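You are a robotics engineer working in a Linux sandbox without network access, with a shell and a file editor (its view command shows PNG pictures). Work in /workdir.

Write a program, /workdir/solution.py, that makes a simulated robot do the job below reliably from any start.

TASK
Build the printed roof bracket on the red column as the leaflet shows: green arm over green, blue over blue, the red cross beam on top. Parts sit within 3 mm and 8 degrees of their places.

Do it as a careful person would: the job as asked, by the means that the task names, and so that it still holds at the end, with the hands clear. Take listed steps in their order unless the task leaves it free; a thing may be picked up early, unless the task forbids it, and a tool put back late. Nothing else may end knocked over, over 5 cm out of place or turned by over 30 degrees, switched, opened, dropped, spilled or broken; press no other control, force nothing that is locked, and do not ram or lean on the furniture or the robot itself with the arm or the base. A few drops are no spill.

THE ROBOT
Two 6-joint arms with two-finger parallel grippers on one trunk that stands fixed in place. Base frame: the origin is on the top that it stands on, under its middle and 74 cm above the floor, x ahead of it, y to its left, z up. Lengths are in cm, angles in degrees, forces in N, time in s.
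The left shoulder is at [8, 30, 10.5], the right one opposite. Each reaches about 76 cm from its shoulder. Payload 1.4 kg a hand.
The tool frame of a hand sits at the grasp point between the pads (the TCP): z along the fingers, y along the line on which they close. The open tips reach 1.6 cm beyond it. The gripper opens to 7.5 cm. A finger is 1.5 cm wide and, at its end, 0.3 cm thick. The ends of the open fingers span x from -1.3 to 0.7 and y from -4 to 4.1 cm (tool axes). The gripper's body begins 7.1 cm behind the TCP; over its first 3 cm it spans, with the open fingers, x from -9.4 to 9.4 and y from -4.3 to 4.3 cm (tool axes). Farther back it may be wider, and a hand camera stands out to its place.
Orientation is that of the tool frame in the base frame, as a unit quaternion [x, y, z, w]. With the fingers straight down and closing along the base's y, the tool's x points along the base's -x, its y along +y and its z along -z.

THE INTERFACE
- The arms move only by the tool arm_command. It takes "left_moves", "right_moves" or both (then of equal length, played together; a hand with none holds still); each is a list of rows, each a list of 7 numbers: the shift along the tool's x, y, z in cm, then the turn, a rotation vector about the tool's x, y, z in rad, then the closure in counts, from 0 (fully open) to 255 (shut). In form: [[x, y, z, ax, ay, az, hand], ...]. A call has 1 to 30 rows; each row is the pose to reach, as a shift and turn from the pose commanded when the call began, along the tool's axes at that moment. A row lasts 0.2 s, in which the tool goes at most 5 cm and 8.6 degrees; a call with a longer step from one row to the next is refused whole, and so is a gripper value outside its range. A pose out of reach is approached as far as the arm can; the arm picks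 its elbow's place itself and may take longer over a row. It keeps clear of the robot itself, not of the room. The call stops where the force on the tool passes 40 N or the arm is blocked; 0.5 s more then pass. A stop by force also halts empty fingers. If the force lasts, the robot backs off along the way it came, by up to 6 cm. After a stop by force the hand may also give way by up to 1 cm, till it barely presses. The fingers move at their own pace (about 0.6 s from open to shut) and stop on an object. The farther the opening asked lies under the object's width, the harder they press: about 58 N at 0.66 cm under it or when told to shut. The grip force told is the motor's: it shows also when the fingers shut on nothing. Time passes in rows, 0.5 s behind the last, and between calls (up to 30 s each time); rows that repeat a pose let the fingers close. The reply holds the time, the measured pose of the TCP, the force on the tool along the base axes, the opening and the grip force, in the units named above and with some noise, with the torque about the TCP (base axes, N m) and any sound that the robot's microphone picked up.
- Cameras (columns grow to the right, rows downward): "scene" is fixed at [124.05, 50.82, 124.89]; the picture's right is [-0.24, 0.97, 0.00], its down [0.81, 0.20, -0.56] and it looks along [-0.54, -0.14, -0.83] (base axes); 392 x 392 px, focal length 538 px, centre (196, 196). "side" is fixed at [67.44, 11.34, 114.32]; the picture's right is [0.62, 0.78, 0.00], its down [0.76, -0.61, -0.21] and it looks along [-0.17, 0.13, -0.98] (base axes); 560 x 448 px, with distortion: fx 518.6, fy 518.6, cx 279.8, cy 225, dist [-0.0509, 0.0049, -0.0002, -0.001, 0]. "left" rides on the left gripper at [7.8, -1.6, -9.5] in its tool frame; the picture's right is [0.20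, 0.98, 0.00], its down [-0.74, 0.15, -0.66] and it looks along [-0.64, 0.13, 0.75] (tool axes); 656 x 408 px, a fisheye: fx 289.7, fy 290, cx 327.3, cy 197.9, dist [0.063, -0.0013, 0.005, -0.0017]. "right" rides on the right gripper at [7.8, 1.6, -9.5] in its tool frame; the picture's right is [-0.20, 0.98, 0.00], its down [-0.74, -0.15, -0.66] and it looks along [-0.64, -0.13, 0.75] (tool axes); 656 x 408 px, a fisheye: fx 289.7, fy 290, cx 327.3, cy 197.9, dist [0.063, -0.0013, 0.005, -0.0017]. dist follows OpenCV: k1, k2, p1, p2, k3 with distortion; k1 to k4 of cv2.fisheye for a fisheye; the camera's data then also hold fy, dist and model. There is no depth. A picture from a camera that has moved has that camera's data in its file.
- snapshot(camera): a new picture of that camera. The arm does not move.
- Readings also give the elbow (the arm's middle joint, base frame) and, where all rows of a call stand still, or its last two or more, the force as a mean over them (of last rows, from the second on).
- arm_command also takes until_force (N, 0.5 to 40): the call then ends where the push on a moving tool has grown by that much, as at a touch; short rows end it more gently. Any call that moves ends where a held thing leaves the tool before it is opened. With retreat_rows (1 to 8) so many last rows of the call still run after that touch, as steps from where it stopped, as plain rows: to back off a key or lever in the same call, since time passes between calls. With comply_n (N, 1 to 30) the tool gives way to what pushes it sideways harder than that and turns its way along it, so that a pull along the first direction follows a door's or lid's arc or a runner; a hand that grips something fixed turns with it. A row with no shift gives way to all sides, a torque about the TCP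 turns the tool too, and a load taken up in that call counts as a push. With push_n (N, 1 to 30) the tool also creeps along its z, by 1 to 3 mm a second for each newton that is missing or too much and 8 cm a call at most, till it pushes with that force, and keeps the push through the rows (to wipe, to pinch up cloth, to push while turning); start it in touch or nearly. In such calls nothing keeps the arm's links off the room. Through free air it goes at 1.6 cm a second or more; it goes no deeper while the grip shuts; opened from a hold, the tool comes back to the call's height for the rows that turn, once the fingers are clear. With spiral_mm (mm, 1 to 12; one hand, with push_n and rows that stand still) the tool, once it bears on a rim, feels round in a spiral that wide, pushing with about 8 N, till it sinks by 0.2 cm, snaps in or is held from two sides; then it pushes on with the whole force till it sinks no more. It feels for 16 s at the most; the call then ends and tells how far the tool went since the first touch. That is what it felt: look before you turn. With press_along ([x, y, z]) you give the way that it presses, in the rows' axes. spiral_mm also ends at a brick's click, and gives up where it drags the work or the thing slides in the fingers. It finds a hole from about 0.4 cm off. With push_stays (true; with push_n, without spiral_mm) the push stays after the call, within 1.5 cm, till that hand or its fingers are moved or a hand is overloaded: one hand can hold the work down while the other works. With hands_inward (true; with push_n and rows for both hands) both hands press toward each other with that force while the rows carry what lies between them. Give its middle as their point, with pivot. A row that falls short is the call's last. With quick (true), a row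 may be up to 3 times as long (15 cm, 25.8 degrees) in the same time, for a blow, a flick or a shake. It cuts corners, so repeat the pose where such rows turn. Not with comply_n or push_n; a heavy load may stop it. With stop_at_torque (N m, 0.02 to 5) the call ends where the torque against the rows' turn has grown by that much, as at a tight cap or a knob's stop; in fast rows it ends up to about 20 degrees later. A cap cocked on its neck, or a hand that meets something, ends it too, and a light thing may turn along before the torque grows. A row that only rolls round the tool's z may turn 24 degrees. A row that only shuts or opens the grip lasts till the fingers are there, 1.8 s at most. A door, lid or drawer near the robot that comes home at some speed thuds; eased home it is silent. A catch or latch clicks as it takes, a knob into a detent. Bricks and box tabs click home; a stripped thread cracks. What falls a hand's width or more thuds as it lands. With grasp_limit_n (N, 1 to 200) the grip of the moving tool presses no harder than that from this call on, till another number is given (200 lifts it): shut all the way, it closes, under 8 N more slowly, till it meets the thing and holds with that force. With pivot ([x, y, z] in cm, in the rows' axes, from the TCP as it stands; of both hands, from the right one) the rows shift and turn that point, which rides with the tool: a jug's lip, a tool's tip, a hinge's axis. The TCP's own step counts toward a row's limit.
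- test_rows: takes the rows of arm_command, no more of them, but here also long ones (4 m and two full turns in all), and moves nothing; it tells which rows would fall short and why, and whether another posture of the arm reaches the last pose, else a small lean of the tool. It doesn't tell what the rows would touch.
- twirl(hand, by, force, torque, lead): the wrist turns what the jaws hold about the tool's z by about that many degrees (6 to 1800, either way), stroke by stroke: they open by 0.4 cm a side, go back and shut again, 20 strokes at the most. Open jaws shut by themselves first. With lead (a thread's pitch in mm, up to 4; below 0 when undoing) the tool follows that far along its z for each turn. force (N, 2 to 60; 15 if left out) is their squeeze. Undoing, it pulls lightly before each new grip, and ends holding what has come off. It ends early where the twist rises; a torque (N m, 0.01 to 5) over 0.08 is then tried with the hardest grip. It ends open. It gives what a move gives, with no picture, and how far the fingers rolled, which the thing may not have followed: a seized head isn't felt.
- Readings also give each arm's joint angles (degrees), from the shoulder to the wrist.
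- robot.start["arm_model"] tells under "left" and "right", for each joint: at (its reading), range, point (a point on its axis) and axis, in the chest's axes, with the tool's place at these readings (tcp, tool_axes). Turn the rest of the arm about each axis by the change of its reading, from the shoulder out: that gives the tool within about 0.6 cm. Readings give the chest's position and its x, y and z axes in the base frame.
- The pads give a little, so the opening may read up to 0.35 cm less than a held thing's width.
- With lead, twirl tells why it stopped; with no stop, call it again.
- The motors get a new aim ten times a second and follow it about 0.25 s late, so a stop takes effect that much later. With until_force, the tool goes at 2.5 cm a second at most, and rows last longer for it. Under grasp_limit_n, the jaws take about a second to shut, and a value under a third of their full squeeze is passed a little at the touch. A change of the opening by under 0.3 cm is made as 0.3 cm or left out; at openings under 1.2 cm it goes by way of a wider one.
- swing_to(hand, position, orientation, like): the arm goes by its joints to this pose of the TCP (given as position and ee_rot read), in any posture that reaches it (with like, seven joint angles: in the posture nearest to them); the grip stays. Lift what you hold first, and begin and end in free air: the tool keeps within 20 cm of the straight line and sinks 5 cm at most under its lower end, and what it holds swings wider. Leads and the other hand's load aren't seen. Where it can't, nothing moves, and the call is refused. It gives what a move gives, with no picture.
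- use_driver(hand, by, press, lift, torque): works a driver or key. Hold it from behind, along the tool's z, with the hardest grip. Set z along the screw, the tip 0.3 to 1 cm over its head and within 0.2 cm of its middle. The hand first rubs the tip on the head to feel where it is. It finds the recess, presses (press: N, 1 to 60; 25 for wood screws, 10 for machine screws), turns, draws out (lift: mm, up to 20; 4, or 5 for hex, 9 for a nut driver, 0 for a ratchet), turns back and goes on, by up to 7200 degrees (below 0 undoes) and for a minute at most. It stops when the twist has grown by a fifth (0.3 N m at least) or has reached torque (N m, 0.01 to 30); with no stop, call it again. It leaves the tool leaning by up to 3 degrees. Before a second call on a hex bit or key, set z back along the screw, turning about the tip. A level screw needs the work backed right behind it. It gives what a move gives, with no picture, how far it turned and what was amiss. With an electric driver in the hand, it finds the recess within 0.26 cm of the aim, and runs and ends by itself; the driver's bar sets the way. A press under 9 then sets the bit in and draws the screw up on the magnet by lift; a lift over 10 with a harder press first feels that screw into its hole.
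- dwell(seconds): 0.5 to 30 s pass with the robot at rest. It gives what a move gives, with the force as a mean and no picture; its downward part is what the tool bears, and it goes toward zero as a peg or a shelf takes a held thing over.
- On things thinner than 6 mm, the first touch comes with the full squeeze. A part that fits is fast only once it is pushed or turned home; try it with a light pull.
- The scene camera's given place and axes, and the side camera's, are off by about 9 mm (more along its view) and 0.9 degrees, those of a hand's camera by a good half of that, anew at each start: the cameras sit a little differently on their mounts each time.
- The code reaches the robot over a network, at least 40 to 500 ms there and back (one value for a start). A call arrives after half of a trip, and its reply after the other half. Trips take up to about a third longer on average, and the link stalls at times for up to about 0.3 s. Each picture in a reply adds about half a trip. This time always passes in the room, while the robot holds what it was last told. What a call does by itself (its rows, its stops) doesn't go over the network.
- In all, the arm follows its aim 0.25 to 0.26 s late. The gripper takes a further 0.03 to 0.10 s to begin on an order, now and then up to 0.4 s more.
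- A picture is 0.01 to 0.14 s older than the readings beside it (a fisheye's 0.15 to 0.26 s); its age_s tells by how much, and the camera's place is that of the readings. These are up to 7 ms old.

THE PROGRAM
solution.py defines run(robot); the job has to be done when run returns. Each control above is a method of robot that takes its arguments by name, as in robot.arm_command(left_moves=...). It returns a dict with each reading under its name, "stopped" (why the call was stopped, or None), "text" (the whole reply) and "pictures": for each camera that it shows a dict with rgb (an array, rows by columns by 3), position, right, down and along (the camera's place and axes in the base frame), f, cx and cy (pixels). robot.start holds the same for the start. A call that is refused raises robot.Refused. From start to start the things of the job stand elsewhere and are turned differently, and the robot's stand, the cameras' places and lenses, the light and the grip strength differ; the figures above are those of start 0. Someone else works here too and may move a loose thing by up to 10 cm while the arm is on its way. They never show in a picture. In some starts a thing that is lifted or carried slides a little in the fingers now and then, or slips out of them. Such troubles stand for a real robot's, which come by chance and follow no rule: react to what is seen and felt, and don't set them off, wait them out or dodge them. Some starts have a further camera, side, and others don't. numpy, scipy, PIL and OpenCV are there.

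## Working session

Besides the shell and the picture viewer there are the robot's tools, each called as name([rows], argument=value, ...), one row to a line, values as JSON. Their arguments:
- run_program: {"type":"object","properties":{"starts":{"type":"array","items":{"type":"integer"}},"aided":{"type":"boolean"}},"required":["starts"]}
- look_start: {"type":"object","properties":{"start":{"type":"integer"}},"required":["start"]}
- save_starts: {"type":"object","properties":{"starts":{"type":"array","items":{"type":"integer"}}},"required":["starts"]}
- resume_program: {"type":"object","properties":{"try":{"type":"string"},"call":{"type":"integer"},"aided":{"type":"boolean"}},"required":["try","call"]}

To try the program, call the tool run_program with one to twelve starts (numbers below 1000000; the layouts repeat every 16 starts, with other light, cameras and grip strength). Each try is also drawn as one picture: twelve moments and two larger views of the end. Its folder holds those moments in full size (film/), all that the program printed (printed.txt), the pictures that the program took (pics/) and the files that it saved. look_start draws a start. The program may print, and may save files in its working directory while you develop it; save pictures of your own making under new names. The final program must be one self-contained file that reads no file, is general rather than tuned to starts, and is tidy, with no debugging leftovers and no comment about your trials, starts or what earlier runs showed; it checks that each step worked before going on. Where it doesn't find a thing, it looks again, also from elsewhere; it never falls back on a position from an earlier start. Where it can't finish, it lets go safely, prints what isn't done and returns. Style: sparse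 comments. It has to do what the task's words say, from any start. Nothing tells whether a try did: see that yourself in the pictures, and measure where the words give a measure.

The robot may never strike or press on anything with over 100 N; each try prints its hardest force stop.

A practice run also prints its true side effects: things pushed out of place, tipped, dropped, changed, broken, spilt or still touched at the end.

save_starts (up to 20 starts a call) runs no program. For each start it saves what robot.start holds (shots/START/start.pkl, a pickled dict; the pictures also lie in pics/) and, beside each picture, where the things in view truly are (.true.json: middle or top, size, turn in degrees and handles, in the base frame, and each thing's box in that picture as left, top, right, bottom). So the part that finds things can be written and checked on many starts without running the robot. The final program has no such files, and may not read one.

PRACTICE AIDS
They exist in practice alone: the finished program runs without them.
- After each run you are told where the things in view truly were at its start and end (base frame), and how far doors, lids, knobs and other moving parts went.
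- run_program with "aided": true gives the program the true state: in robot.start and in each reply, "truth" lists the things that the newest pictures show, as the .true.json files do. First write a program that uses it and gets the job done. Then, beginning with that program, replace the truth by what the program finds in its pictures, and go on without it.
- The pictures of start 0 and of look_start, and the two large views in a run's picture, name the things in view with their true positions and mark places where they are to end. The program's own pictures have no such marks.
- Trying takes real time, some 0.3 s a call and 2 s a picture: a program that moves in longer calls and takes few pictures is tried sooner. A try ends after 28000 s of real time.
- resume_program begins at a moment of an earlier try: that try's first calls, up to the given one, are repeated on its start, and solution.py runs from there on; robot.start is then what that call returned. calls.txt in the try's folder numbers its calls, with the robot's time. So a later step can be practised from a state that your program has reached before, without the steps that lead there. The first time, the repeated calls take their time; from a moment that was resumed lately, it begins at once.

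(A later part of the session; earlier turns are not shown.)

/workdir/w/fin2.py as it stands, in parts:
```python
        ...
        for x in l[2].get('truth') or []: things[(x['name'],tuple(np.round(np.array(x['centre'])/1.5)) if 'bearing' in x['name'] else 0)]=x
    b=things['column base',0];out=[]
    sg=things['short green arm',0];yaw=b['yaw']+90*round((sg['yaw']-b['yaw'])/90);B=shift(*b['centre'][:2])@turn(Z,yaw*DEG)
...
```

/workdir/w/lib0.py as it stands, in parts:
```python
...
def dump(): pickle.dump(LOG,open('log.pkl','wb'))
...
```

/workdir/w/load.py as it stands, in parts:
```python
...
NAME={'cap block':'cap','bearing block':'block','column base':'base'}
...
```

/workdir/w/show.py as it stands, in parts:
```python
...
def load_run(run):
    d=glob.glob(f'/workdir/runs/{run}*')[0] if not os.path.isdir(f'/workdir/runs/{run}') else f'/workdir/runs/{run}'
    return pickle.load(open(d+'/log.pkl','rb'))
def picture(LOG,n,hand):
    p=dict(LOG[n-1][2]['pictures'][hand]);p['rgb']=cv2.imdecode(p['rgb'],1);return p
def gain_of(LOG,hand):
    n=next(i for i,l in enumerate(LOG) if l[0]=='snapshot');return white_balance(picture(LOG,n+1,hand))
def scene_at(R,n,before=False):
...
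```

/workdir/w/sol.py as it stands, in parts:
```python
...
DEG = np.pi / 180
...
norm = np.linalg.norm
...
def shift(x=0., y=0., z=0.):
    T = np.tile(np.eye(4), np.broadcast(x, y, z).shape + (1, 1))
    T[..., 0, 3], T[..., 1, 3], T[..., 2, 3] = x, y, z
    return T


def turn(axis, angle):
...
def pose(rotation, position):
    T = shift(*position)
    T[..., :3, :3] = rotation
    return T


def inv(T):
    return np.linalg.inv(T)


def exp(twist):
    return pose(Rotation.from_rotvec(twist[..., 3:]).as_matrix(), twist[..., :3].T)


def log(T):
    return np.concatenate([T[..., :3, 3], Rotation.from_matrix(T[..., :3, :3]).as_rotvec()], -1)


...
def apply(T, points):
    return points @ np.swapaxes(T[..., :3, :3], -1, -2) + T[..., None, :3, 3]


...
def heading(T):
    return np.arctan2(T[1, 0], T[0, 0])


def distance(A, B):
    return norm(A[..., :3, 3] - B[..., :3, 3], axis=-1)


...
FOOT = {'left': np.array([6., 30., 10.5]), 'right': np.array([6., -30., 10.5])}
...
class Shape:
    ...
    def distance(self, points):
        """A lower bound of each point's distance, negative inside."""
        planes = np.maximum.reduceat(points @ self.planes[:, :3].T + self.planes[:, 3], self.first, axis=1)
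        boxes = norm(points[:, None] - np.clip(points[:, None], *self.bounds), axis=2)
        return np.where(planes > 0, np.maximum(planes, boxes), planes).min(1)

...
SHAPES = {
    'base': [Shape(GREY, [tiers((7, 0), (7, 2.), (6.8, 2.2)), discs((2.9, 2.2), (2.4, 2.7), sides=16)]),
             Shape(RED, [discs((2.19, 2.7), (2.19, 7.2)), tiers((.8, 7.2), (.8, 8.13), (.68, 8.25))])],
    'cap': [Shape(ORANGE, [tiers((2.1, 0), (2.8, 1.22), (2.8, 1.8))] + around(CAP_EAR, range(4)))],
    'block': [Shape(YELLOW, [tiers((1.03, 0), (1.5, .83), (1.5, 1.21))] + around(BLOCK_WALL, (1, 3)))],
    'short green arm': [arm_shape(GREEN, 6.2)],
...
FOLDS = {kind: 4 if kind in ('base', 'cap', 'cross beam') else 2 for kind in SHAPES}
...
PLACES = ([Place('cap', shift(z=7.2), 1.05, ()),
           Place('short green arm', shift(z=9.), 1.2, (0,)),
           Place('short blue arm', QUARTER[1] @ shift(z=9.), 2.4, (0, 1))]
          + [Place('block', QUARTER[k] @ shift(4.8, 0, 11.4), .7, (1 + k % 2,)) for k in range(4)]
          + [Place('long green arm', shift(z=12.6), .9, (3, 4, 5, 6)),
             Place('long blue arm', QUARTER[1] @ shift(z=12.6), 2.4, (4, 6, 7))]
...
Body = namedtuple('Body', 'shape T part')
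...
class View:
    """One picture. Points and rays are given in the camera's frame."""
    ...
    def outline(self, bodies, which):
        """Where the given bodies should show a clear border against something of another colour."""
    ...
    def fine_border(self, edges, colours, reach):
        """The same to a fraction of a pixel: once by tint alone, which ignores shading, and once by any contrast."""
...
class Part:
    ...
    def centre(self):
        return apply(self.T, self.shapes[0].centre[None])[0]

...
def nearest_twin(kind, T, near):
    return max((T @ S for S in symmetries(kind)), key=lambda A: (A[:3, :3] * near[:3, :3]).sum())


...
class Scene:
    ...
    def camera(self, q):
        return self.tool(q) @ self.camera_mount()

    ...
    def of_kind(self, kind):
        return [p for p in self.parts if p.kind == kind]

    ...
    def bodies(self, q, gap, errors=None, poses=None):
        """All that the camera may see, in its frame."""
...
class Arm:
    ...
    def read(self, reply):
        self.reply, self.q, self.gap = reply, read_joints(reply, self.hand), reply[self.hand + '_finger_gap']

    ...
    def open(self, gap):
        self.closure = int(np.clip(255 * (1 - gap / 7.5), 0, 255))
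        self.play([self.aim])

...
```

```bash
cd /workdir/w && cat > fin3.py <<'EOF'
# signed true vs believed end errors (mm) in the bracket's frame
from show import *
rows=[]
V='-v' in sys.argv
for d in sorted(sum([glob.glob('/workdir/runs/'+a.replace('/','_start')+'*') for a in sys.argv[1:] if a!='-v'],[])):
    st,LOG,ST,leaf,h=load_run(d.split('/')[-1]);things={}
    for l in [l for l in LOG if l[0]=='snapshot'][-3:]:
        for x in l[2].get('truth') or []: things[(x['name'],tuple(np.round(np.array(x['centre'])/1.5)) if 'bearing' in x['name'] else 0)]=x
    parts=ST[-1][4];Bb=[p[1] for p in parts if p[0]=='base'][0]
    b=things['column base',0]
    yaw=b['yaw']+90*round((heading(Bb)/DEG-b['yaw'])/90);B=shift(*b['centre'][:2])@turn(Z,yaw*DEG)
    a=np.arctan2(*(B[:2,3]-FOOT[h][:2])[::-1])
    print(d.split('/')[-1],'base yaw',b['yaw'],'believed %.2f'%(heading(Bb)/DEG-yaw),'radial dir in bracket frame %.0f'%((a/DEG-yaw)%360), b['centre'])
    for i,p in enumerate(PLACES):
        T=B@p.pose;c=apply(T,SHAPES[p.kind][0].centre[None])[0]
        t=min((x for x in things.values() if NAME.get(x['name'],x['name'])==p.kind),key=lambda x:norm(x['centre']-c));per=360/FOLDS[p.kind]
        e=10*B[:3,:3].T@(t['centre']-c);ey=(t['yaw']-heading(T)/DEG+per/2)%per-per/2
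        P=[x[1] for x in parts if x[2]==i]
        if not P: continue
        N=Bb@p.pose;P=nearest_twin(p.kind,P[0],N);cc=SHAPES[p.kind][0].centre[None]
        f=10*Bb[:3,:3].T@(apply(P,cc)-apply(N,cc))[0];fy=heading(inv(N)@P)/DEG
        r=turn(Z,yaw*DEG-a)[:3,:3]
        rows.append([i,*e,ey,*f,fy,*(r@e)[:2],*(r@f)[:2]])
        if V: print('  %2d true [%.1f %.1f %.1f] %.1f  believed [%.1f %.1f %.1f] %.1f'%(i,*e,ey,*f,fy))
R=np.array(rows)
for i in range(14):
    r=R[R[:,0]==i]
    print(i,'true rad/tan mean',r[:,9:11].mean(0).round(1),'sd',r[:,9:11].std(0).round(1),'z %.1f'%r[:,3].mean(),'| believed',r[:,11:13].mean(0).round(1),'sd',r[:,11:13].std(0).round(1),'| diff sd',(r[:,9:11]-r[:,11:13]).std(0).round(1), 'yaw sd true %.1f bel %.1f diff %.1f'%(r[:,4].std(),r[:,8].std(),(r[:,4]-r[:,8]).std()))
EOF
python fin3.py 024 025; python fin3.py -v 025/56 025/54 025/45 025/52 | head -62; python - <<'EOF'
import pickle
st,LOG,ST,leaf,h=pickle.load(open('/workdir/runs/025_start56/log.pkl','rb'))
l=[l for l in LOG if l[0]=='snapshot'][-1]
for x in l[2]['truth'][:5]: print(x)
EOF
```

```text
024_start38 base yaw 23.0 believed 0.67 radial dir in bracket frame 351 [44.9, 39.4, 4.1]
024_start40 base yaw 40.0 believed 0.02 radial dir in bracket frame 317 [45.3, 28.1, 4.1]
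024_start41 base yaw 40.0 believed -0.66 radial dir in bracket frame 321 [48.1, 30.7, 4.1]
024_start42 base yaw -142.0 believed 0.33 radial dir in bracket frame 317 [47.6, -33.8, 4.1]
024_start43 base yaw -38.0 believed 0.13 radial dir in bracket frame 307 [35.7, -30.5, 4.1]
024_start44 base yaw 40.0 believed 0.15 radial dir in bracket frame 325 [46.8, 33.9, 4.1]
024_start47 base yaw 38.0 believed -0.92 radial dir in bracket frame 321 [49.2, 29.6, 4.1]
024_start51 base yaw -47.0 believed 0.04 radial dir in bracket frame 307 [32.6, -34.5, 4.1]
025_start44 base yaw 40.0 believed 0.18 radial dir in bracket frame 325 [46.8, 33.9, 4.1]
025_start45 base yaw -49.0 believed 0.92 radial dir in bracket frame 298 [40.9, -43.1, 4.1]
025_start48 base yaw 47.0 believed 0.29 radial dir in bracket frame 321 [45.7, 35.3, 4.1]
025_start49 base yaw 48.0 believed -0.53 radial dir in bracket frame 309 [44.8, 28.0, 4.1]
025_start50 base yaw 45.0 believed 0.05 radial dir in bracket frame 321 [45.7, 33.9, 4.1]
025_start52 base yaw 43.0 believed 0.39 radial dir in bracket frame 325 [45.1, 35.8, 4.1]
025_start53 base yaw 46.0 believed -0.07 radial dir in bracket frame 320 [45.6, 34.1, 4.1]
025_start54 base yaw 23.0 believed 0.67 radial dir in bracket frame 351 [44.9, 39.4, 4.1]
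025_start55 base yaw 46.0 believed 0.45 radial dir in bracket frame 326 [48.7, 39.4, 4.1]
025_start56 base yaw 48.0 believed 0.35 radial dir in bracket frame 313 [49.9, 30.6, 4.1]
0 true rad/tan mean [ 0.2 -0.1] sd [0.4 0.3] z 0.0 | believed [-0.6  0.1] sd [0.6 0.6] | diff sd [0.6 0.6] yaw sd true 0.6 bel 0.7 diff 0.6
1 true rad/tan mean [ 0.6 -0. ] sd [0.5 0.4] z 0.5 | believed [-0.6  0. ] sd [0.5 0.6] | diff sd [0.7 0.5] yaw sd true 0.5 bel 0.5 diff 0.7
2 true rad/tan mean [ 0.6 -0.1] sd [0.5 0.3] z 0.5 | believed [-0.7 -0.3] sd [0.6 0.7] | diff sd [0.8 0.6] yaw sd true 0.5 bel 0.6 diff 0.7
3 true rad/tan mean [0.3 0.3] sd [0.5 0.6] z 0.5 | believed [-0.1  0.3] sd [0.7 0.7] | diff sd [0.9 0.7] yaw sd true 0.5 bel 0.5 diff 0.5
4 true rad/tan mean [ 0.5 -0.2] sd [0.8 0.6] z 0.5 | believed [-0.7  0.1] sd [0.5 0.5] | diff sd [0.8 0.7] yaw sd true 0.5 bel 0.8 diff 1.1
5 true rad/tan mean [0.8 0.1] sd [0.5 0.5] z 0.5 | believed [-0.4 -0.4] sd [0.5 0.6] | diff sd [0.7 0.7] yaw sd true 0.5 bel 0.5 diff 0.7
6 true rad/tan mean [0.6 0.3] sd [0.7 0.5] z 0.4 | believed [ 0.  -0.1] sd [0.7 0.5] | diff sd [0.7 0.6] yaw sd true 0.4 bel 0.5 diff 0.6
7 true rad/tan mean [0.8 0.3] sd [0.6 0.7] z -0.5 | believed [-0.8  0.2] sd [0.5 0.7] | diff sd [0.4 0.6] yaw sd true 0.4 bel 0.4 diff 0.5
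8 true rad/tan mean [0.8 0.2] sd [0.7 0.6] z -0.5 | believed [-0.7  0.1] sd [0.6 0.9] | diff sd [0.8 0.5] yaw sd true 0.4 bel 0.4 diff 0.5
9 true rad/tan mean [0.7 0.4] sd [0.9 1. ] z -0.5 | believed [0.  0.6] sd [0.7 0.9] | diff sd [1.  0.9] yaw sd true 0.8 bel 0.7 diff 0.9
10 true rad/tan mean [0.5 0. ] sd [0.9 0.8] z -0.5 | believed [-1.   0.2] sd [0.4 0.8] | diff sd [0.8 0.8] yaw sd true 0.5 bel 0.6 diff 0.8
11 true rad/tan mean [ 1.2 -0.2] sd [1.1 0.8] z -0.4 | believed [-0.3 -0.5] sd [0.8 0.7] | diff sd [0.8 0.8] yaw sd true 0.4 bel 0.4 diff 0.6
12 true rad/tan mean [0.8 0.3] sd [0.8 0.8] z -0.5 | believed [ 0.1 -0.1] sd [0.9 0.9] | diff sd [0.7 0.6] yaw sd true 20.4 bel 0.4 diff 20.3
13 true rad/tan mean [0.6 0. ] sd [0.8 0.7] z 0.0 | believed [-0.4 -0.1] sd [0.6 0.6] | diff sd [0.6 0.5] yaw sd true 0.4 bel 0.3 diff 0.4
025_start45 base yaw -49.0 believed 0.92 radial dir in bracket frame 298 [40.9, -43.1, 4.1]
   0 true [-0.7 -0.8 0.0] 0.0  believed [-0.2 0.4 -1.2] 0.0
   1 true [-0.7 -0.8 0.5] 1.0  believed [-0.6 -0.7 -1.7] 0.6
   2 true [0.1 -1.4 0.5] 1.0  believed [-1.0 0.1 -0.3] -0.5
   3 true [-0.5 -0.2 0.5] 1.0  believed [-0.7 0.7 0.4] 0.2
   4 true [-0.4 -1.2 0.5] 1.0  believed [-0.3 0.7 -0.3] -0.2
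   5 true [-0.8 -1.3 0.5] 1.0  believed [-1.4 -0.5 -0.1] -0.7
   6 true [0.5 -0.2 0.5] 1.0  believed [-0.1 0.2 0.0] 0.5
   7 true [0.8 -0.7 -0.5] 1.0  believed [0.1 0.8 0.3] 0.7
   8 true [0.8 -0.7 -0.5] 1.0  believed [-0.5 0.9 0.1] -0.2
   9 true [0.6 -0.2 -0.5] 1.0  believed [1.3 0.6 -0.2] 0.2
  10 true [-1.1 -0.9 -0.5] 1.0  believed [-0.5 1.2 -0.5] -1.4
  11 true [1.0 -2.5 -0.5] 1.0  believed [-0.2 -0.7 0.8] 0.6
  12 true [2.0 -1.2 -0.5] 1.0  believed [1.1 0.0 -0.0] 0.7
  13 true [0.1 -1.4 0.0] 1.0  believed [-0.0 0.1 0.1] 0.5
025_start52 base yaw 43.0 believed 0.39 radial dir in bracket frame 325 [45.1, 35.8, 4.1]
   0 true [0.7 -0.7 0.0] 0.0  believed [-0.1 0.7 -0.4] 0.5
   1 true [1.4 0.0 0.5] 0.0  believed [0.4 0.7 0.3] 1.3
   2 true [0.7 -0.7 0.5] 0.0  believed [0.8 0.2 -0.8] 0.2
   3 true [1.5 0.3 0.5] 0.0  believed [0.4 0.6 -0.6] -0.5
   4 true [1.1 0.2 0.5] 0.0  believed [0.3 0.6 0.1] 0.2
   5 true [1.3 -0.2 0.5] 0.0  believed [0.2 0.1 0.3] 0.2
   6 true [1.7 -0.1 0.5] 0.0  believed [0.9 -0.0 0.3] 0.4
   7 true [2.1 0.8 -0.5] 0.0  believed [0.6 1.4 0.6] 0.9
   8 true [2.1 0.8 -0.5] 0.0  believed [1.1 1.6 -0.3] 0.7
   9 true [1.9 -0.4 -0.5] 0.0  believed [1.3 1.3 0.6] -0.4
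  10 true [1.9 0.5 -0.5] 1.0  believed [-0.2 1.6 0.7] 1.1
  11 true [2.4 -0.9 -0.5] 0.0  believed [0.8 -0.1 0.6] 0.5
  12 true [1.6 0.3 -0.5] 0.0  believed [2.0 0.9 -0.0] 0.3
  13 true [1.4 0.0 0.0] 0.0  believed [0.6 0.7 0.5] 0.4
025_start54 base yaw 23.0 believed 0.67 radial dir in bracket frame 351 [44.9, 39.4, 4.1]
   0 true [0.0 0.0 0.0] 1.0  believed [-0.7 0.0 -0.9] 0.3
   1 true [0.0 0.0 0.5] 1.0  believed [-0.3 0.4 -0.4] 1.2
   2 true [0.0 0.0 0.5] 1.0  believed [-0.0 0.2 -1.2] 0.5
   3 true [-0.6 1.6 0.5] 1.0  believed [-0.1 1.1 0.6] 1.1
   4 true [-0.3 -0.1 0.5] 1.0  believed [-1.1 0.8 0.5] 0.8
   5 true [0.1 -0.3 0.5] 1.0  believed [-0.4 -0.4 -0.4] 0.4
   6 true [1.2 -0.3 0.5] 1.0  believed [0.4 0.2 -0.9] 0.3
   7 true [0.4 0.9 -0.5] 1.0  believed [-0.9 1.5 1.7] 1.3
   8 true [0.4 0.9 -0.5] 1.0  believed [0.2 1.2 -1.0] 0.7
   9 true [0.1 2.8 -0.5] 1.0  believed [0.4 1.4 0.7] 1.4
  10 true [-0.2 1.2 -0.5] 1.0  believed [-1.3 1.6 1.4] -0.5
  11 true [-0.2 -0.6 -0.5] 1.0  believed [-1.2 -0.0 -0.0] -0.2
  12 true [1.3 1.6 -0.5] 0.0  believed [0.3 0.9 -0.1] 0.1
  13 true [0.4 0.9 0.0] 1.0  believed [-0.1 0.6 0.0] 0.3
025_start56 base yaw 48.0 believed 0.35 radial dir in bracket frame 313 [49.9, 30.6, 4.1]
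   0 true [0.7 -0.7 0.0] 1.0  believed [2.3 0.2 1.9] 1.1
   1 true [0.7 -0.7 0.5] 1.0  believed [-0.5 0.3 -0.2] 0.7
   2 true [0.7 -0.7 0.5] 1.0  believed [-1.3 -0.2 0.6] -0.0
   3 true [0.8 -0.4 0.5] 1.0  believed [0.4 0.6 -0.4] 0.4
   4 true [0.3 -2.0 0.5] 1.0  believed [0.3 -0.1 -0.7] 0.6
   5 true [0.5 -1.1 0.5] 1.0  believed [-0.3 -0.1 -0.5] -0.7
   6 true [1.0 -0.9 0.5] 1.0  believed [-0.1 -0.1 0.2] 0.1
   7 true [1.4 -0.1 -0.5] 1.0  believed [-0.6 0.8 0.2] 0.4
   8 true [0.7 -0.7 -0.5] 1.0  believed [-0.4 0.9 0.0] -0.1
   9 true [1.3 1.0 -0.5] 1.0  believed [1.5 0.7 0.8] 0.9
  10 true [0.4 -0.2 -0.5] 1.0  believed [-0.3 0.9 -0.1] 0.4
  11 true [2.2 -1.9 -0.5] 1.0  believed [-0.0 -0.2 0.1] 0.5
  12 true [1.7 -0.6 -0.5] 1.0  believed [-0.5 0.5 0.7] -0.3
  13 true [0.7 -0.7 0.0] 1.0  believed [-0.9 0.7 0.4] 0.0
0 true rad/tan mean [ 0.6 -0.3] sd [0.4 0.4] z 0.0 | believed [-0.   0.6] sd [0.8 0.7] | diff sd [0.7 0.7] yaw sd true 0.5 bel 0.4 diff 0.4
1 true rad/tan mean [ 0.6 -0. ] sd [0.5 0.6] z 0.5 | believed [-0.2  0. ] sd [0.3 0.6] | diff sd [0.6 0.2] yaw sd true 0.4 bel 0.3 diff 0.7
{'name': 'column base', 'centre': [49.9, 30.6, 4.1], 'size': [14.0, 14.0, 8.2], 'yaw': 48.0, 'tilt': 0, 'foot_top_z': [0.0, 8.3]}
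{'name': 'cap block', 'centre': [50.0, 30.6, 8.7], 'size': [5.6, 5.6, 3.0], 'yaw': 49.0, 'tilt': 0, 'foot_top_z': [7.2, 10.2]}
{'name': 'short green arm', 'centre': [50.0, 30.6, 10.6], 'size': [12.4, 1.8, 3.1], 'yaw': -131.0, 'tilt': 0, 'foot_top_z': [9.0, 12.1]}
{'name': 'short blue arm', 'centre': [50.0, 30.6, 10.6], 'size': [12.4, 1.8, 3.1], 'yaw': 139.0, 'tilt': 0, 'foot_top_z': [9.0, 12.1]}
{'name': 'bearing block', 'centre': [53.6, 27.4, 12.5], 'size': [3.0, 3.0, 2.1], 'yaw': -41.0, 'tilt': 0, 'foot_top_z': [11.4, 13.5]}
```

```bash
cd /workdir && cat s/b_vision.py | sed -n 1,190p; cat w/load.py
```

```text
# ---------------------------------------------------------------- pictures

WOOD_COLOUR = np.array([185, 140, 92], np.float32)
TINTS = np.array([[0, 0, 0], [.68, .17, .15], [.62, .26, .12], [.5, .41, .09], [.2, .56, .24], [.16, .28, .56],
                  [.36, .33, .31], [.36, .33, .31]], np.float32)
TINT_RANGE = np.array([0, .27, .2, .12, .27, .27, .09, 1])
CELL = .25
Body = namedtuple('Body', 'shape T part')
Edges = namedtuple('Edges', 'body rays normals depths')


def hsv(image):
    return cv2.split(cv2.cvtColor(image.astype(np.float32) / 255, cv2.COLOR_RGB2HSV))


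def white_balance(picture):
    h, s, v = hsv(picture['rgb'])
    wood = (h > 20) & (h < 45) & (s > .33) & (s < .72) & (v > .3)
    return (WOOD_COLOUR / np.median(picture['rgb'][wood], 0) if wood.mean() > .02 else np.ones(3)).astype(np.float32)


def camera_pose(picture):
    axes = np.array([picture['right'], picture['down'], picture['along']]).T
    return pose(Rotation.from_matrix(axes).as_matrix(), picture['position'])


class View:
    """One picture. Points and rays are given in the camera's frame."""

    def __init__(self, picture, gain):
        self.lens, self.f = picture, picture['f']
        self.image = picture['rgb'].astype(np.float32) * gain
        h, s, v = hsv(cv2.GaussianBlur(self.image, (0, 0), .7))
        self.labels = np.zeros(h.shape, np.uint8)
        self.labels[s < .3] = GREY
        self.labels[(h > 24) & (h < 36) & (s >= .33)] = WOOD
        self.labels[(v < .4) & (s < .45)] = DARK
        for colour, low, high, vivid in ((RED, -14, 11, .5), (ORANGE, 11, 23, .64), (YELLOW, 34.5, 55, .62),
                                         (YELLOW, 39, 55, .45), (GREEN, 65, 150, .3), (BLUE, 214, 260, .28)):
            self.labels[((h - low) % 360 < high - low) & (s > vivid) & (v > .08)] = colour
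        self.white = (s < .22) & (v > .55)
        black = cv2.morphologyEx((picture['rgb'].max(2) < 9).astype(np.uint8), cv2.MORPH_OPEN, np.ones((5, 5)))
        self.valid = cv2.erode(1 - black, np.ones((7, 7)), borderValue=0)

    def project(self, P):
        lens, k = self.lens, self.lens.get('dist')
        if lens.get('model') == 'fisheye':
            r = np.hypot(P[..., 0], P[..., 1]) + 1e-9
            angle = np.minimum(np.arctan2(r, P[..., 2]), 1.5)
            scale = angle * np.polyval([k[3], k[2], k[1], k[0], 1], angle ** 2) / r
        else:
            scale = 1 / np.maximum(P[..., 2], 1e-3)
            if k is not None:
                scale = scale * (1 + k[0] * np.minimum((P[..., 0] ** 2 + P[..., 1] ** 2) * scale ** 2, 2))
        return np.stack([self.f * scale * P[..., 0] + lens['cx'],
                         lens.get('fy', self.f) * scale * P[..., 1] + lens['cy']], -1).astype(np.float32)

    def rays(self):
        """The line of sight of each pixel."""
        lens, angles = self.lens, np.linspace(0, 1.5, 300)
        rows, columns = np.indices(self.labels.shape)
        offsets = np.stack([columns - lens['cx'], (rows - lens['cy']) * self.f / lens.get('fy', self.f)], -1)
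        radii = self.project(np.c_[np.sin(angles), 0 * angles, np.cos(angles)])[:, 0] - lens['cx']
        angle = np.interp(norm(offsets, axis=2, keepdims=True), radii, angles)
        return np.concatenate([np.sin(angle) * unit(offsets), np.cos(angle)], 2)

    def sample(self, layer, P, smooth=False):
        uv = self.project(P if P.ndim == 3 else P[:, None])
        values = cv2.remap(layer, uv, None, cv2.INTER_LINEAR if smooth else cv2.INTER_NEAREST)
        return values if P.ndim == 3 else values[:, 0]

    def across(self, layer, edges, pixels, smooth=False):
        steps = np.atleast_2d(pixels)[..., None] / self.f
        return self.sample(layer, edges.rays[:, None] + steps * edges.normals[:, None], smooth)

    def contour(self, body):
        shape, T = body.shape, body.T
        sight = shape.points - inv(T)[:3, 3]
        rim = np.flatnonzero((sight * shape.faces1).sum(1) * (sight * shape.faces2).sum(1) < 0)
        P = apply(T, shape.points[rim])
        rays, depths = unit(P), norm(P, axis=1)
        normals = np.cross(shape.tangents[rim] @ T[:3, :3].T, rays)
        length = norm(normals, axis=1) * shape.step * self.f / depths
        outward = (shape.faces1[rim] + shape.faces2[rim]) @ T[:3, :3].T
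        normals = unit(normals) * np.sign((normals * outward).sum(1))[:, None]
        keep = np.diff(np.floor(np.cumsum(np.minimum(1, length / 3))), prepend=0) > 0
        keep &= self.sample(self.valid, P) > 0
        return rays[keep], normals[keep], depths[keep]

    def outline(self, bodies, which):
        """Where the given bodies should show a clear border against something of another colour."""
        found = [(np.full(len(c[0]), i),) + c for i in which for c in [self.contour(bodies[i])]]
        edges = Edges(*map(np.concatenate, zip(*found)))
        rays = edges.rays[:, None] + np.array([-3, -.5, .5, 3])[:, None] / self.f * edges.normals[:, None]
        depth, hit = (a.reshape(-1, 4) for a in trace(bodies, unit(rays).reshape(-1, 3)))
        colours = np.array([b.shape.colour for b in bodies] + [WOOD])
        seen, own = colours[hit], colours[edges.body]
        clear = ((hit[:, 1] == edges.body) & (seen[:, 0] == own) & (seen[:, 2] != own) & (seen[:, 3] == seen[:, 2])
                 & (depth[:, 2] > edges.depths - .05) & (depth[:, 3] > edges.depths - .3))
        return Edges(*(a[clear] for a in edges)), own[clear]

    def rough_border(self, edges, colours, reach):
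        """Pixels from each edge sample to the nearest end of its colour."""
        steps = np.arange(-reach.max() - 4, reach.max() + 4.1)
        inside = self.across(self.labels, edges, steps) == colours[:, None]
        total = np.cumsum(np.c_[np.zeros(len(inside)), inside], 1)
        at = np.arange(4, len(steps) - 4)
        drop = (2 * total[:, at] - total[:, at - 3] - total[:, at + 3]) / 3
        offset = steps[at] - .5
        best = (drop - .25 * np.abs(offset) / reach[:, None] - 9 * (np.abs(offset) > reach[:, None])).argmax(1)
        return offset[None, best], drop[None, np.arange(len(best)), best] > .6

    def fine_border(self, edges, colours, reach):
        """The same to a fraction of a pixel: once by tint alone, which ignores shading, and once by any contrast."""
        steps = np.arange(-reach - 3, reach + 3.1, .5)
        rgb = self.across(self.image, edges, steps, True)
        finger, each, at = colours == DARK, np.arange(len(colours)), np.arange(6, len(steps) - 6)
        tint = (rgb + 2) / (rgb.sum(2, keepdims=True) + 6) - TINTS[colours][:, None]
        glare = (TINTS[GREY] - TINTS[colours])[:, None]
        paling = np.clip((tint * unit(glare)).sum(2, keepdims=True), 0, norm(glare, axis=2, keepdims=True))
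        bright = np.log(rgb + 5)

        def rise(values):
            return (values[:, at + 2] + values[:, at + 3] - values[:, at - 2] - values[:, at - 3]) / 2

        by_tint = np.where(finger[:, None], .1 * rise(bright.max(2)), rise(norm(tint, axis=2)))
        by_contrast = .15 * norm(rise(bright), axis=2) * ~finger[:, None]
        results = []
        for strength, strange, shading in ((by_tint, tint, ~finger), (by_contrast, tint - paling * unit(glare), 0 * each)):
            best = at[(strength * (1 - .3 * (steps[at] / (reach + .5)) ** 2)).argmax(1)]
            offset, sharp = self.refine(edges, steps[best], shading)
            fitting = norm(strange[each, best - 5], axis=1) < TINT_RANGE[colours]
            results.append((offset, sharp & fitting & (strength[each, best - 6] > .035)))
        return map(np.array, zip(*results))

    def refine(self, edges, start, shading):
        """Where the border lies when the light on both sides of it is mixed linearly."""
        offset = start
        for _ in range(3):
            light = 255 * (self.across(self.image, edges, offset[:, None] + np.arange(-2.5, 2.6, .5), True) / 255) ** 2.2
            inner = light[:, :2].mean(1)
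            change = light[:, -2:].mean(1) - inner
            shade = unit(inner + 1e-3) * shading[:, None]
            axis = unit(change - .9 * shade * (change * shade).sum(1, keepdims=True))
            contrast = (change * axis).sum(1) + 1e-6
            share = ((light[:, 2:-2] - inner[:, None]) * axis[:, None]).sum(2) / contrast[:, None]
            offset = offset + np.clip((.5 - share).sum(1) / 2, -1, 1)
        return offset, (contrast > 4) & (np.abs(offset - start) < 1.5)


def trace(bodies, rays):
    depth, hit = np.full(len(rays), np.inf), np.full(len(rays), -1)
    for i, body in enumerate(bodies):
        d = body.shape.cast(inv(body.T)[:3, 3], rays @ body.T[:3, :3])
        nearer = d < depth
        depth[nearer], hit[nearer] = d[nearer], i
    return depth, hit


def grid(centre, half, z, cell=CELL):
    steps = np.arange(-half, half + 1) * cell
    return np.stack(np.broadcast_arrays(centre[0] + steps, centre[1] + steps[:, None], z), -1)


def grow(mask, cells):
    return cv2.dilate(mask.astype(np.uint8), cv2.getStructuringElement(cv2.MORPH_ELLIPSE, (2 * cells + 1,) * 2)) > 0


class TopView:
    """A picture laid out on a level plane, in which upright parts are found by their outlines."""

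    def __init__(self, view, camera, bodies, centre, reach):
        self.eye = camera[:3, 3]
        self.points = grid(centre, int(reach / CELL), 1.)
        self.local = apply(inv(camera), self.points)
        self.labels = view.sample(view.labels, self.local)
        steep = self.eye[2] - 1 > .27 * norm(self.local, axis=2)
        self.valid = (view.sample(view.valid, self.local) > 0) & steep
        self.dull = grow(~grow(~np.isin(self.labels, (GREY, DARK)), 4), 5)
        self.bodies, self.camera = list(bodies), camera

    def covered(self, where):
        """What of the given cells lies behind things that are known already."""
        mask = np.zeros(self.valid.shape, bool)
        mask[where] = trace(self.bodies, unit(self.local[where]))[1] >= 0
        return mask

    def shadow(self, shape, T, centre, half):
        mask = np.zeros((2 * half + 1,) * 2, np.uint8)
        for piece in shape.pieces:
import sys,time,pickle,json,glob,os
import numpy as np
np.set_printoptions(precision=2,suppress=True,linewidth=190)
SRC=''.join(open(f).read() for f in sorted(glob.glob('/workdir/s/[a-y]_*.py')))
open('/workdir/w/sol.py','w').write(SRC)
sys.path.insert(0,'/workdir/w')
from sol import *
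import sol
NAME={'cap block':'cap','bearing block':'block','column base':'base'}
def truth_of(s):
    out={}
    for f in glob.glob(f'/workdir/shots/{s%16}/pics/*.true.json')+glob.glob(f'/workdir/shots/{s%16+16}/pics/*.true.json'):
        for x in json.load(open(f))['things']: out[(x['name'],tuple(x['centre']))]=x
    return [(NAME.get(x['name'],x['name']),shift(*x['centre'][:2])@turn(Z,x['yaw']*DEG)) for x in out.values()]
def overlay(view,sc,q,gap,s=1.5,extra=[]):
    im=cv2.resize(np.clip(view.image,0,255).astype(np.uint8)[:,:,::-1],None,fx=s,fy=s,interpolation=cv2.INTER_CUBIC)
    b=sc.bodies(q,gap)+extra;e,c=view.outline(b,[i for i,x in enumerate(b) if x.part is not None])
    if len(c):
        off,ok=view.fine_border(e,c,1.5);ok=(ok&(np.abs(off)<1)).any(0)
        for (x,y),k in zip(view.project(e.rays),ok): cv2.circle(im,(int((x+.5)*s*16-8),int((y+.5)*s*16-8)),12,(255,255,255) if k else (255,0,255),-1,cv2.LINE_AA,4)
    return im
def sheet(ims,cols,out='/workdir/w/a.png'):
    ims=list(ims)
    while len(ims)%cols: ims.append(np.zeros_like(ims[0]))
    cv2.imwrite(out,np.vstack([np.hstack(ims[i:i+cols]) for i in range(0,len(ims),cols)]))
def compare(sc,s):
    tr=[t for t in truth_of(s) if t[0]!='leaflet'];pairs=[]
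    for p in sc.parts:
        c=[T for k,T in tr if k==p.kind];T=min(c,key=lambda T:distance(T,p.T));pairs.append((p,T))
    A=np.array([p.T[:2,3] for p,T in pairs]);B=np.array([T[:2,3] for p,T in pairs]);ok=norm(A-B,axis=1)<6
    a,b=A[ok]-A[ok].mean(0),B[ok]-B[ok].mean(0);th=np.arctan2((a[:,0]*b[:,1]-a[:,1]*b[:,0]).sum(),(a*b).sum())
    G=shift(*B[ok].mean(0))@turn(Z,th)@shift(*-A[ok].mean(0))
    return G,[(p.kind,*np.round(np.array(misfit(p.kind,G@p.T,T))/[1,DEG],1).tolist(),p.lead) for p,T in pairs]
```

```bash
cd /workdir/w && cat > bias1.py <<'EOF'
# residuals (px outward) by edge type with the parts at their (rounded) true poses and a free camera
from show import *
rows=[]
for d in sorted(sum([glob.glob('/workdir/runs/'+a.replace('/','_start')+'*') for a in sys.argv[1:]],[])):
    R=load_run(d.split('/')[-1]);st,LOG,ST,leaf,h=R;g=gain_of(LOG,h)
    for n,q,gap,err,parts in ST[14:]:
        tr=LOG[n-1][2].get('truth') or []
        tb=[x for x in tr if x['name']=='column base']
        if not tb or any(p[3] for p in parts): continue
        sc,q,gap=scene_at(R,n)
        if not sc.of_kind('base'): continue
        base=sc.of_kind('base')[0];tb=tb[0]
        if distance(sc.camera(q),base.T)>45: continue
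        yaw=tb['yaw']+90*round((heading(base.T)/DEG-tb['yaw'])/90);B=shift(*tb['centre'][:2])@turn(Z,yaw*DEG)
        G=base.T@inv(B);ok=True
        for p in sc.parts:
            if p.place is None: continue
            t=[x for x in tr if NAME.get(x['name'],x['name'])==p.kind]
            if not t: ok=False;break
            c=apply(inv(G),p.centre()[None])[0];t=min(t,key=lambda x:norm(x['centre']-c))
            if norm(t['centre']-c)>.5: ok=False;break
            y=t['yaw']+90*round((heading(inv(G)@p.T)/DEG-t['yaw'])/90)
            p.T=G@shift(*t['centre'][:2],PLACES[p.place].pose[2,3])@turn(Z,y*DEG)
        if not ok: continue
        v=View(picture(LOG,n,h),g);C=np.eye(4)
        b0=sc.bodies(q,gap)
        for it in range(3):
            b=[Body(x.shape,C@x.T if x.part not in (None,'finger') else x.T,x.part) for x in b0]
            which=[i for i,x in enumerate(b) if x.part not in (None,'finger') and (x.part is base or x.part.place is not None)]
            e,c=v.outline(b,which)
            if len(c)<80: break
            off,f=v.fine_border(e,c,2.5);o=np.where(f[0],off[0],off[1]);f0=f[0];f=f.any(0)
            P=e.rays*e.depths[:,None];pull=e.normals*(v.f/e.depths)[:,None];J=np.c_[pull,np.cross(P,pull)]
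            x=np.zeros(6)
            for _ in range(4):
                w=f/(1+((o-J@x)/.7)**2)
                x=np.linalg.solve(J.T@(J*w[:,None])/.25+np.diag([4]*3+[1/(.5*DEG)**2]*3),J.T@(w*o)/.25)
            C=exp(x)@C
        else:
            r=o-J@x
            for k in np.flatnonzero(f&(abs(r)<2)):
                T=b[e.body[k]].T;L=apply(inv(T),P[k][None])[0];N=T[:3,:3].T@e.normals[k]
                rows.append((b[e.body[k]].part.kind,c[k],round(L[2],1),'up' if N[2]>.2 else 'down' if N[2]<-.2 else 'side',r[k],r[k]*e.depths[k]/v.f*10,f0[k],err[28]))
pickle.dump(rows,open('bias1.pkl','wb'))
EOF
time python bias1.py 025; cat > bias1b.py <<'EOF'
import pickle,numpy as np,collections
rows=pickle.load(open('bias1.pkl','rb'));G=collections.defaultdict(list)
for r in rows: G[r[0],r[1],r[2] if r[3]!='side' else -1,r[3]].append(r[4:])
for k in sorted(G):
    a=np.array(G[k],float)
    if len(a)>350: print(k[0],k[1],k[2],k[3],len(a),'px %.2f mm %.2f sd %.2f tint %.2f blur %.2f'%(np.median(a[:,0]),np.median(a[:,1]),a[:,0].std(),a[:,2].mean(),a[:,3].mean()))
EOF
python bias1b.py
```

```text
base 1 -1 side 3467 px 0.11 mm 0.07 sd 0.50 tint 0.98 blur 0.10
base 1 2.7 down 1162 px -0.72 mm -0.64 sd 0.82 tint 0.85 blur 0.10
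base 1 7.2 up 411 px -0.28 mm -0.17 sd 0.55 tint 0.89 blur 0.11
base 6 -1 side 4490 px 0.01 mm 0.01 sd 0.47 tint 0.94 blur 0.10
base 6 0.0 down 7601 px -0.14 mm -0.11 sd 0.44 tint 0.94 blur 0.09
base 6 2.0 up 9033 px -0.04 mm -0.03 sd 0.31 tint 0.99 blur 0.09
base 6 2.2 up 3854 px -0.05 mm -0.04 sd 0.30 tint 0.94 blur 0.10
block 3 -1 side 7763 px 0.05 mm 0.03 sd 0.54 tint 0.86 blur 0.08
block 3 0.0 down 3054 px -0.36 mm -0.27 sd 0.42 tint 0.78 blur 0.08
block 3 0.8 down 1619 px 0.05 mm 0.04 sd 0.61 tint 0.82 blur 0.08
block 3 1.2 up 1251 px -0.07 mm -0.05 sd 0.40 tint 0.86 blur 0.09
block 3 1.9 up 843 px -0.34 mm -0.24 sd 0.47 tint 0.82 blur 0.08
block 3 2.1 up 5438 px -0.06 mm -0.04 sd 0.48 tint 0.82 blur 0.08
cap 2 -1 side 2426 px 0.24 mm 0.17 sd 0.50 tint 0.98 blur 0.09
cap 2 0.0 down 827 px 0.38 mm 0.31 sd 0.65 tint 0.52 blur 0.09
cap 2 1.2 down 423 px 0.14 mm 0.10 sd 0.54 tint 0.59 blur 0.10
cap 2 2.8 up 486 px -0.13 mm -0.09 sd 0.49 tint 0.87 blur 0.09
cap 2 3.0 up 2205 px 0.02 mm 0.02 sd 0.43 tint 0.95 blur 0.10
cross beam 1 -1 side 1045 px 0.04 mm 0.02 sd 0.58 tint 0.90 blur 0.07
cross beam 1 0.0 down 2052 px -0.49 mm -0.36 sd 0.39 tint 0.94 blur 0.07
cross beam 1 2.0 up 3341 px -0.14 mm -0.10 sd 0.34 tint 0.91 blur 0.07
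long blue arm 5 -1 side 1212 px -0.07 mm -0.05 sd 0.58 tint 0.82 blur 0.08
long blue arm 5 0.0 down 543 px 0.15 mm 0.12 sd 0.52 tint 0.92 blur 0.08
long blue arm 5 2.4 up 1854 px 0.00 mm 0.00 sd 0.48 tint 0.90 blur 0.08
long green arm 4 -1 side 1479 px 0.15 mm 0.12 sd 0.66 tint 0.90 blur 0.08
long green arm 4 0.0 down 699 px -0.02 mm -0.01 sd 0.48 tint 0.82 blur 0.08
long green arm 4 2.4 up 2544 px 0.05 mm 0.04 sd 0.43 tint 0.88 blur 0.08
short blue arm 5 -1 side 1368 px 0.03 mm 0.02 sd 0.64 tint 0.88 blur 0.09
short blue arm 5 0.0 down 604 px 0.25 mm 0.20 sd 0.51 tint 0.92 blur 0.08
short blue arm 5 2.4 up 1738 px -0.08 mm -0.05 sd 0.48 tint 0.93 blur 0.10
short green arm 4 -1 side 1968 px 0.13 mm 0.09 sd 0.71 tint 0.86 blur 0.09
short green arm 4 0.0 down 704 px 0.35 mm 0.27 sd 0.52 tint 0.88 blur 0.09
short green arm 4 2.4 up 1687 px 0.06 mm 0.03 sd 0.42 tint 0.96 blur 0.10
real	0m49.693s
user	1m3.407s
sys	0m0.954s
```

```bash
cd /workdir/w && python - <<'EOF'
s=open('bias1.py').read()
s=s.replace("            r=o-J@x\n","""            r=o-J@x
            cam=sc.camera(q);new=cam@inv(C);a=np.arctan2(*(base.T[:2,3]-FOOT[h][:2])[::-1]);Rr=turn(Z,-a)[:3,:3]
            nb=sum(p.place is not None for p in sc.parts)
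            # apparent shift of plate level and of stack level
            sh=[Rr@(apply(cam@C@inv(cam),(base.T[:3,3]+(0,0,z))[None])[0]-base.T[:3,3]-(0,0,z)) for z in (1,14)]
            cams.append((nb,*(Rr@(cam-base.T)[:3,3]),*(10*Rr@(new-cam)[:3,3]),*(Rr@log(new@inv(cam))[3:]/DEG),*(10*sh[0]),*(10*sh[1])))
""").replace("rows=[]","rows=[];cams=[]").replace("pickle.dump(rows,open('bias1.pkl','wb'))","""A=np.array(cams)
for nb in range(15):
    a=A[A[:,0]==nb]
    if len(a): print(nb,len(a),'eye',a[:,1:4].mean(0).round(0),'dcam',a[:,4:7].mean(0).round(1),'sd',a[:,4:7].std(0).round(1),'rot',a[:,7:10].mean(0).round(2),'plate',a[:,10:13].mean(0).round(1),'stack',a[:,13:16].mean(0).round(1))
""")
open('bias2.py','w').write(s)
EOF
python bias2.py 025
```

```text
0 80 eye [-4. -2. 12.] dcam [-0.  -0.9 -0.4] sd [3.3 4.  2.8] rot [-0.08  0.02  0.  ] plate [ 0.2  1.2 -0.3] stack [ 0.1  1.  -0.3]
1 15 eye [-9. -7. 20.] dcam [ 0.7 -0.5 -0.4] sd [1.7 1.9 0.8] rot [0.12 0.08 0.08] plate [-0.2  0.3  0.2] stack [-0.4  0.6  0.2]
2 21 eye [-13. -11.  20.] dcam [ 0.3 -0.4 -0.2] sd [2.2 1.6 1.4] rot [0.01 0.1  0.04] plate [ 0.4  0.5 -0. ] stack [ 0.1  0.5 -0. ]
3 16 eye [-10.   1.  19.] dcam [ 0.6 -1.8 -0. ] sd [1.6 2.4 2. ] rot [0.2  0.09 0.07] plate [0.3 0.5 0.2] stack [0.1 1.  0.2]
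4 17 eye [-8. -5. 19.] dcam [-0.6  0.3 -0. ] sd [3.4 1.9 1.7] rot [-0.1  -0.02 -0.11] plate [ 0.6  0.4 -0. ] stack [ 0.6  0.2 -0.1]
5 12 eye [-7.  5. 23.] dcam [ 0.7  0.  -0.3] sd [1.  1.5 1.3] rot [-0.    0.19 -0.02] plate [-0.  -0.1  0.5] stack [-0.5 -0.1  0.5]
6 14 eye [-7. -1. 24.] dcam [ 0.9 -0.2 -0.6] sd [1.8 2.  1.5] rot [0.02 0.09 0.1 ] plate [-0.1 -0.1  0.7] stack [-0.3 -0.   0.7]
7 23 eye [-16.  -5.  23.] dcam [ 1.2 -0.1  0.7] sd [1.7 1.8 1.3] rot [-0.13  0.29  0.11] plate [0.1 0.1 0.1] stack [-0.5 -0.2  0.1]
8 11 eye [-9. -9. 25.] dcam [ 1.8  0.3 -0. ] sd [0.8 1.6 0.9] rot [-0.07  0.22  0.09] plate [-0.6 -0.2  0.3] stack [-1.1 -0.3  0.3]
9 15 eye [-15.  11.  21.] dcam [ 1.8 -1.4  0.8] sd [1.1 2.7 3. ] rot [-0.03  0.25 -0.  ] plate [-0.7  0.4  0.5] stack [-1.3  0.3  0.4]
10 15 eye [-3. -7. 23.] dcam [ 1.1 -0.8 -0.4] sd [1.6 2.3 1.2] rot [ 0.13  0.3  -0.05] plate [0.2 0.4 0.3] stack [-0.5  0.7  0.3]
11 23 eye [-8. -7. 18.] dcam [ 0.3 -0.4  0. ] sd [1.5 2.  1.4] rot [-0.06  0.1   0.12] plate [-0.2  0.4  0.1] stack [-0.4  0.3  0.1]
12 17 eye [-11.  -4.  22.] dcam [ 1.4 -0.9 -0.8] sd [1.9 2.5 0.9] rot [-0.04  0.22  0.19] plate [-0.   0.8  0.5] stack [-0.5  0.7  0.5]
13 12 eye [-14.  -2.  24.] dcam [ 1.6  0.1 -0.2] sd [0.9 1.9 1. ] rot [-0.16  0.12  0.05] plate [-1.1  0.   0.5] stack [-1.3 -0.3  0.5]
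14 39 eye [-14.  -0.  29.] dcam [ 2.1 -0.   0.3] sd [1.5 1.3 0.9] rot [-0.01  0.27  0.03] plate [-0.6  0.1  0.3] stack [-1.2  0.   0.3]
```

```bash
cd /workdir/w && cat > bias3.py <<'EOF'
from show import *
for d in sorted(sum([glob.glob('/workdir/runs/'+a.replace('/','_start')+'*') for a in sys.argv[1:]],[])):
    R=load_run(d.split('/')[-1]);st,LOG,ST,leaf,h=R;out=[];seen=set()
    for n,q,gap,err,parts in ST[13:][::-1]:
        B=[p[1] for p in parts if p[0]=='base'];nb=sum(p[2] is not None for p in parts)
        if not B or nb in seen or nb not in (0,1,3,7,9,14): continue
        seen.add(nb);B=B[0]
        if nb==14 or not out: B0=B
        a=np.arctan2(*(B[:2,3]-FOOT[h][:2])[::-1]);Rr=turn(Z,-a)[:3,:3]
        out.append('%d: tilt %s z %.1f xy %s'%(nb,(Rr@B[:3,2])[:2]/DEG,10*B[2,3],(10*Rr@(B-B0)[:3,3])[:2].round(1)))
    print(d[-11:],' | '.join(out[::-1][::2]+out[:1]))
EOF
python bias3.py 025
```

```text
025_start44 0: tilt [0.07 0.15] z 0.2 xy [ 0.3 -0.6] | 3: tilt [0.17 0.19] z 0.5 xy [ 0.9 -1.2] | 9: tilt [0.32 0.16] z 0.7 xy [ 0.4 -0.8] | 14: tilt [0.31 0.15] z 0.6 xy [0. 0.]
025_start45 0: tilt [-0.01  0.05] z 0.6 xy [ 2.1 -1.3] | 3: tilt [ 0.05 -0.01] z 0.8 xy [ 0.7 -0.5] | 9: tilt [ 0.12 -0.12] z 0.9 xy [-0.1 -0.4] | 14: tilt [ 0.15 -0.1 ] z 1.0 xy [0. 0.]
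025_start48 0: tilt [0.02 0.04] z 0.5 xy [-0.1  0.2] | 3: tilt [0.06 0.1 ] z 0.5 xy [-0.1  0.2] | 9: tilt [0.11 0.09] z 0.6 xy [-0.5 -0.7] | 14: tilt [0.15 0.08] z 0.7 xy [0. 0.]
025_start49 0: tilt [-0.09  0.04] z 0.6 xy [-0.3  0.6] | 3: tilt [-0.03  0.08] z 0.7 xy [-0.3  0.8] | 9: tilt [0.   0.09] z 0.6 xy [-0.3  0. ] | 14: tilt [0.02 0.09] z 0.6 xy [0. 0.]
025_start50 0: tilt [-0.1   0.06] z 0.3 xy [0.1 0. ] | 3: tilt [0.01 0.11] z 0.5 xy [ 0.6 -0.5] | 9: tilt [0.03 0.11] z 0.6 xy [ 0.3 -0.3] | 14: tilt [0.04 0.11] z 0.6 xy [0. 0.]
025_start52 0: tilt [-0.02  0.  ] z 0.5 xy [-0.2 -0.4] | 3: tilt [-0.02  0.03] z 0.6 xy [-0.3 -0.4] | 9: tilt [0.02 0.05] z 0.6 xy [-0.6 -0.1] | 14: tilt [0.02 0.06] z 0.6 xy [0. 0.]
025_start53 0: tilt [ 0.21 -0.05] z 0.8 xy [0.3 0.9] | 3: tilt [ 0.27 -0.07] z 1.0 xy [0.1 0.3] | 9: tilt [ 0.3  -0.05] z 1.0 xy [ 0. -0.] | 14: tilt [ 0.28 -0.04] z 1.0 xy [0. 0.]
025_start54 0: tilt [0.09 0.15] z 0.6 xy [-0.1 -0.4] | 3: tilt [0.17 0.22] z 0.7 xy [ 0.1 -0.1] | 9: tilt [0.2  0.28] z 0.6 xy [ 0.9 -0.1] | 14: tilt [0.26 0.35] z 0.6 xy [0. 0.]
025_start55 0: tilt [-0.2   0.61] z 0.6 xy [0.5 1.2] | 3: tilt [-0.05  0.66] z 1.0 xy [ 0.4 -0.4] | 9: tilt [0.03 0.67] z 0.9 xy [-0.  -0.3] | 14: tilt [0.12 0.66] z 0.9 xy [0. 0.]
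025_start56 0: tilt [-0.12  0.14] z 0.8 xy [ 0.4 -0.1] | 3: tilt [0.1  0.21] z 0.9 xy [ 0.4 -0.3] | 9: tilt [0.14 0.24] z 0.9 xy [ 0.8 -0.7] | 14: tilt [0.13 0.23] z 0.9 xy [0. 0.]
```

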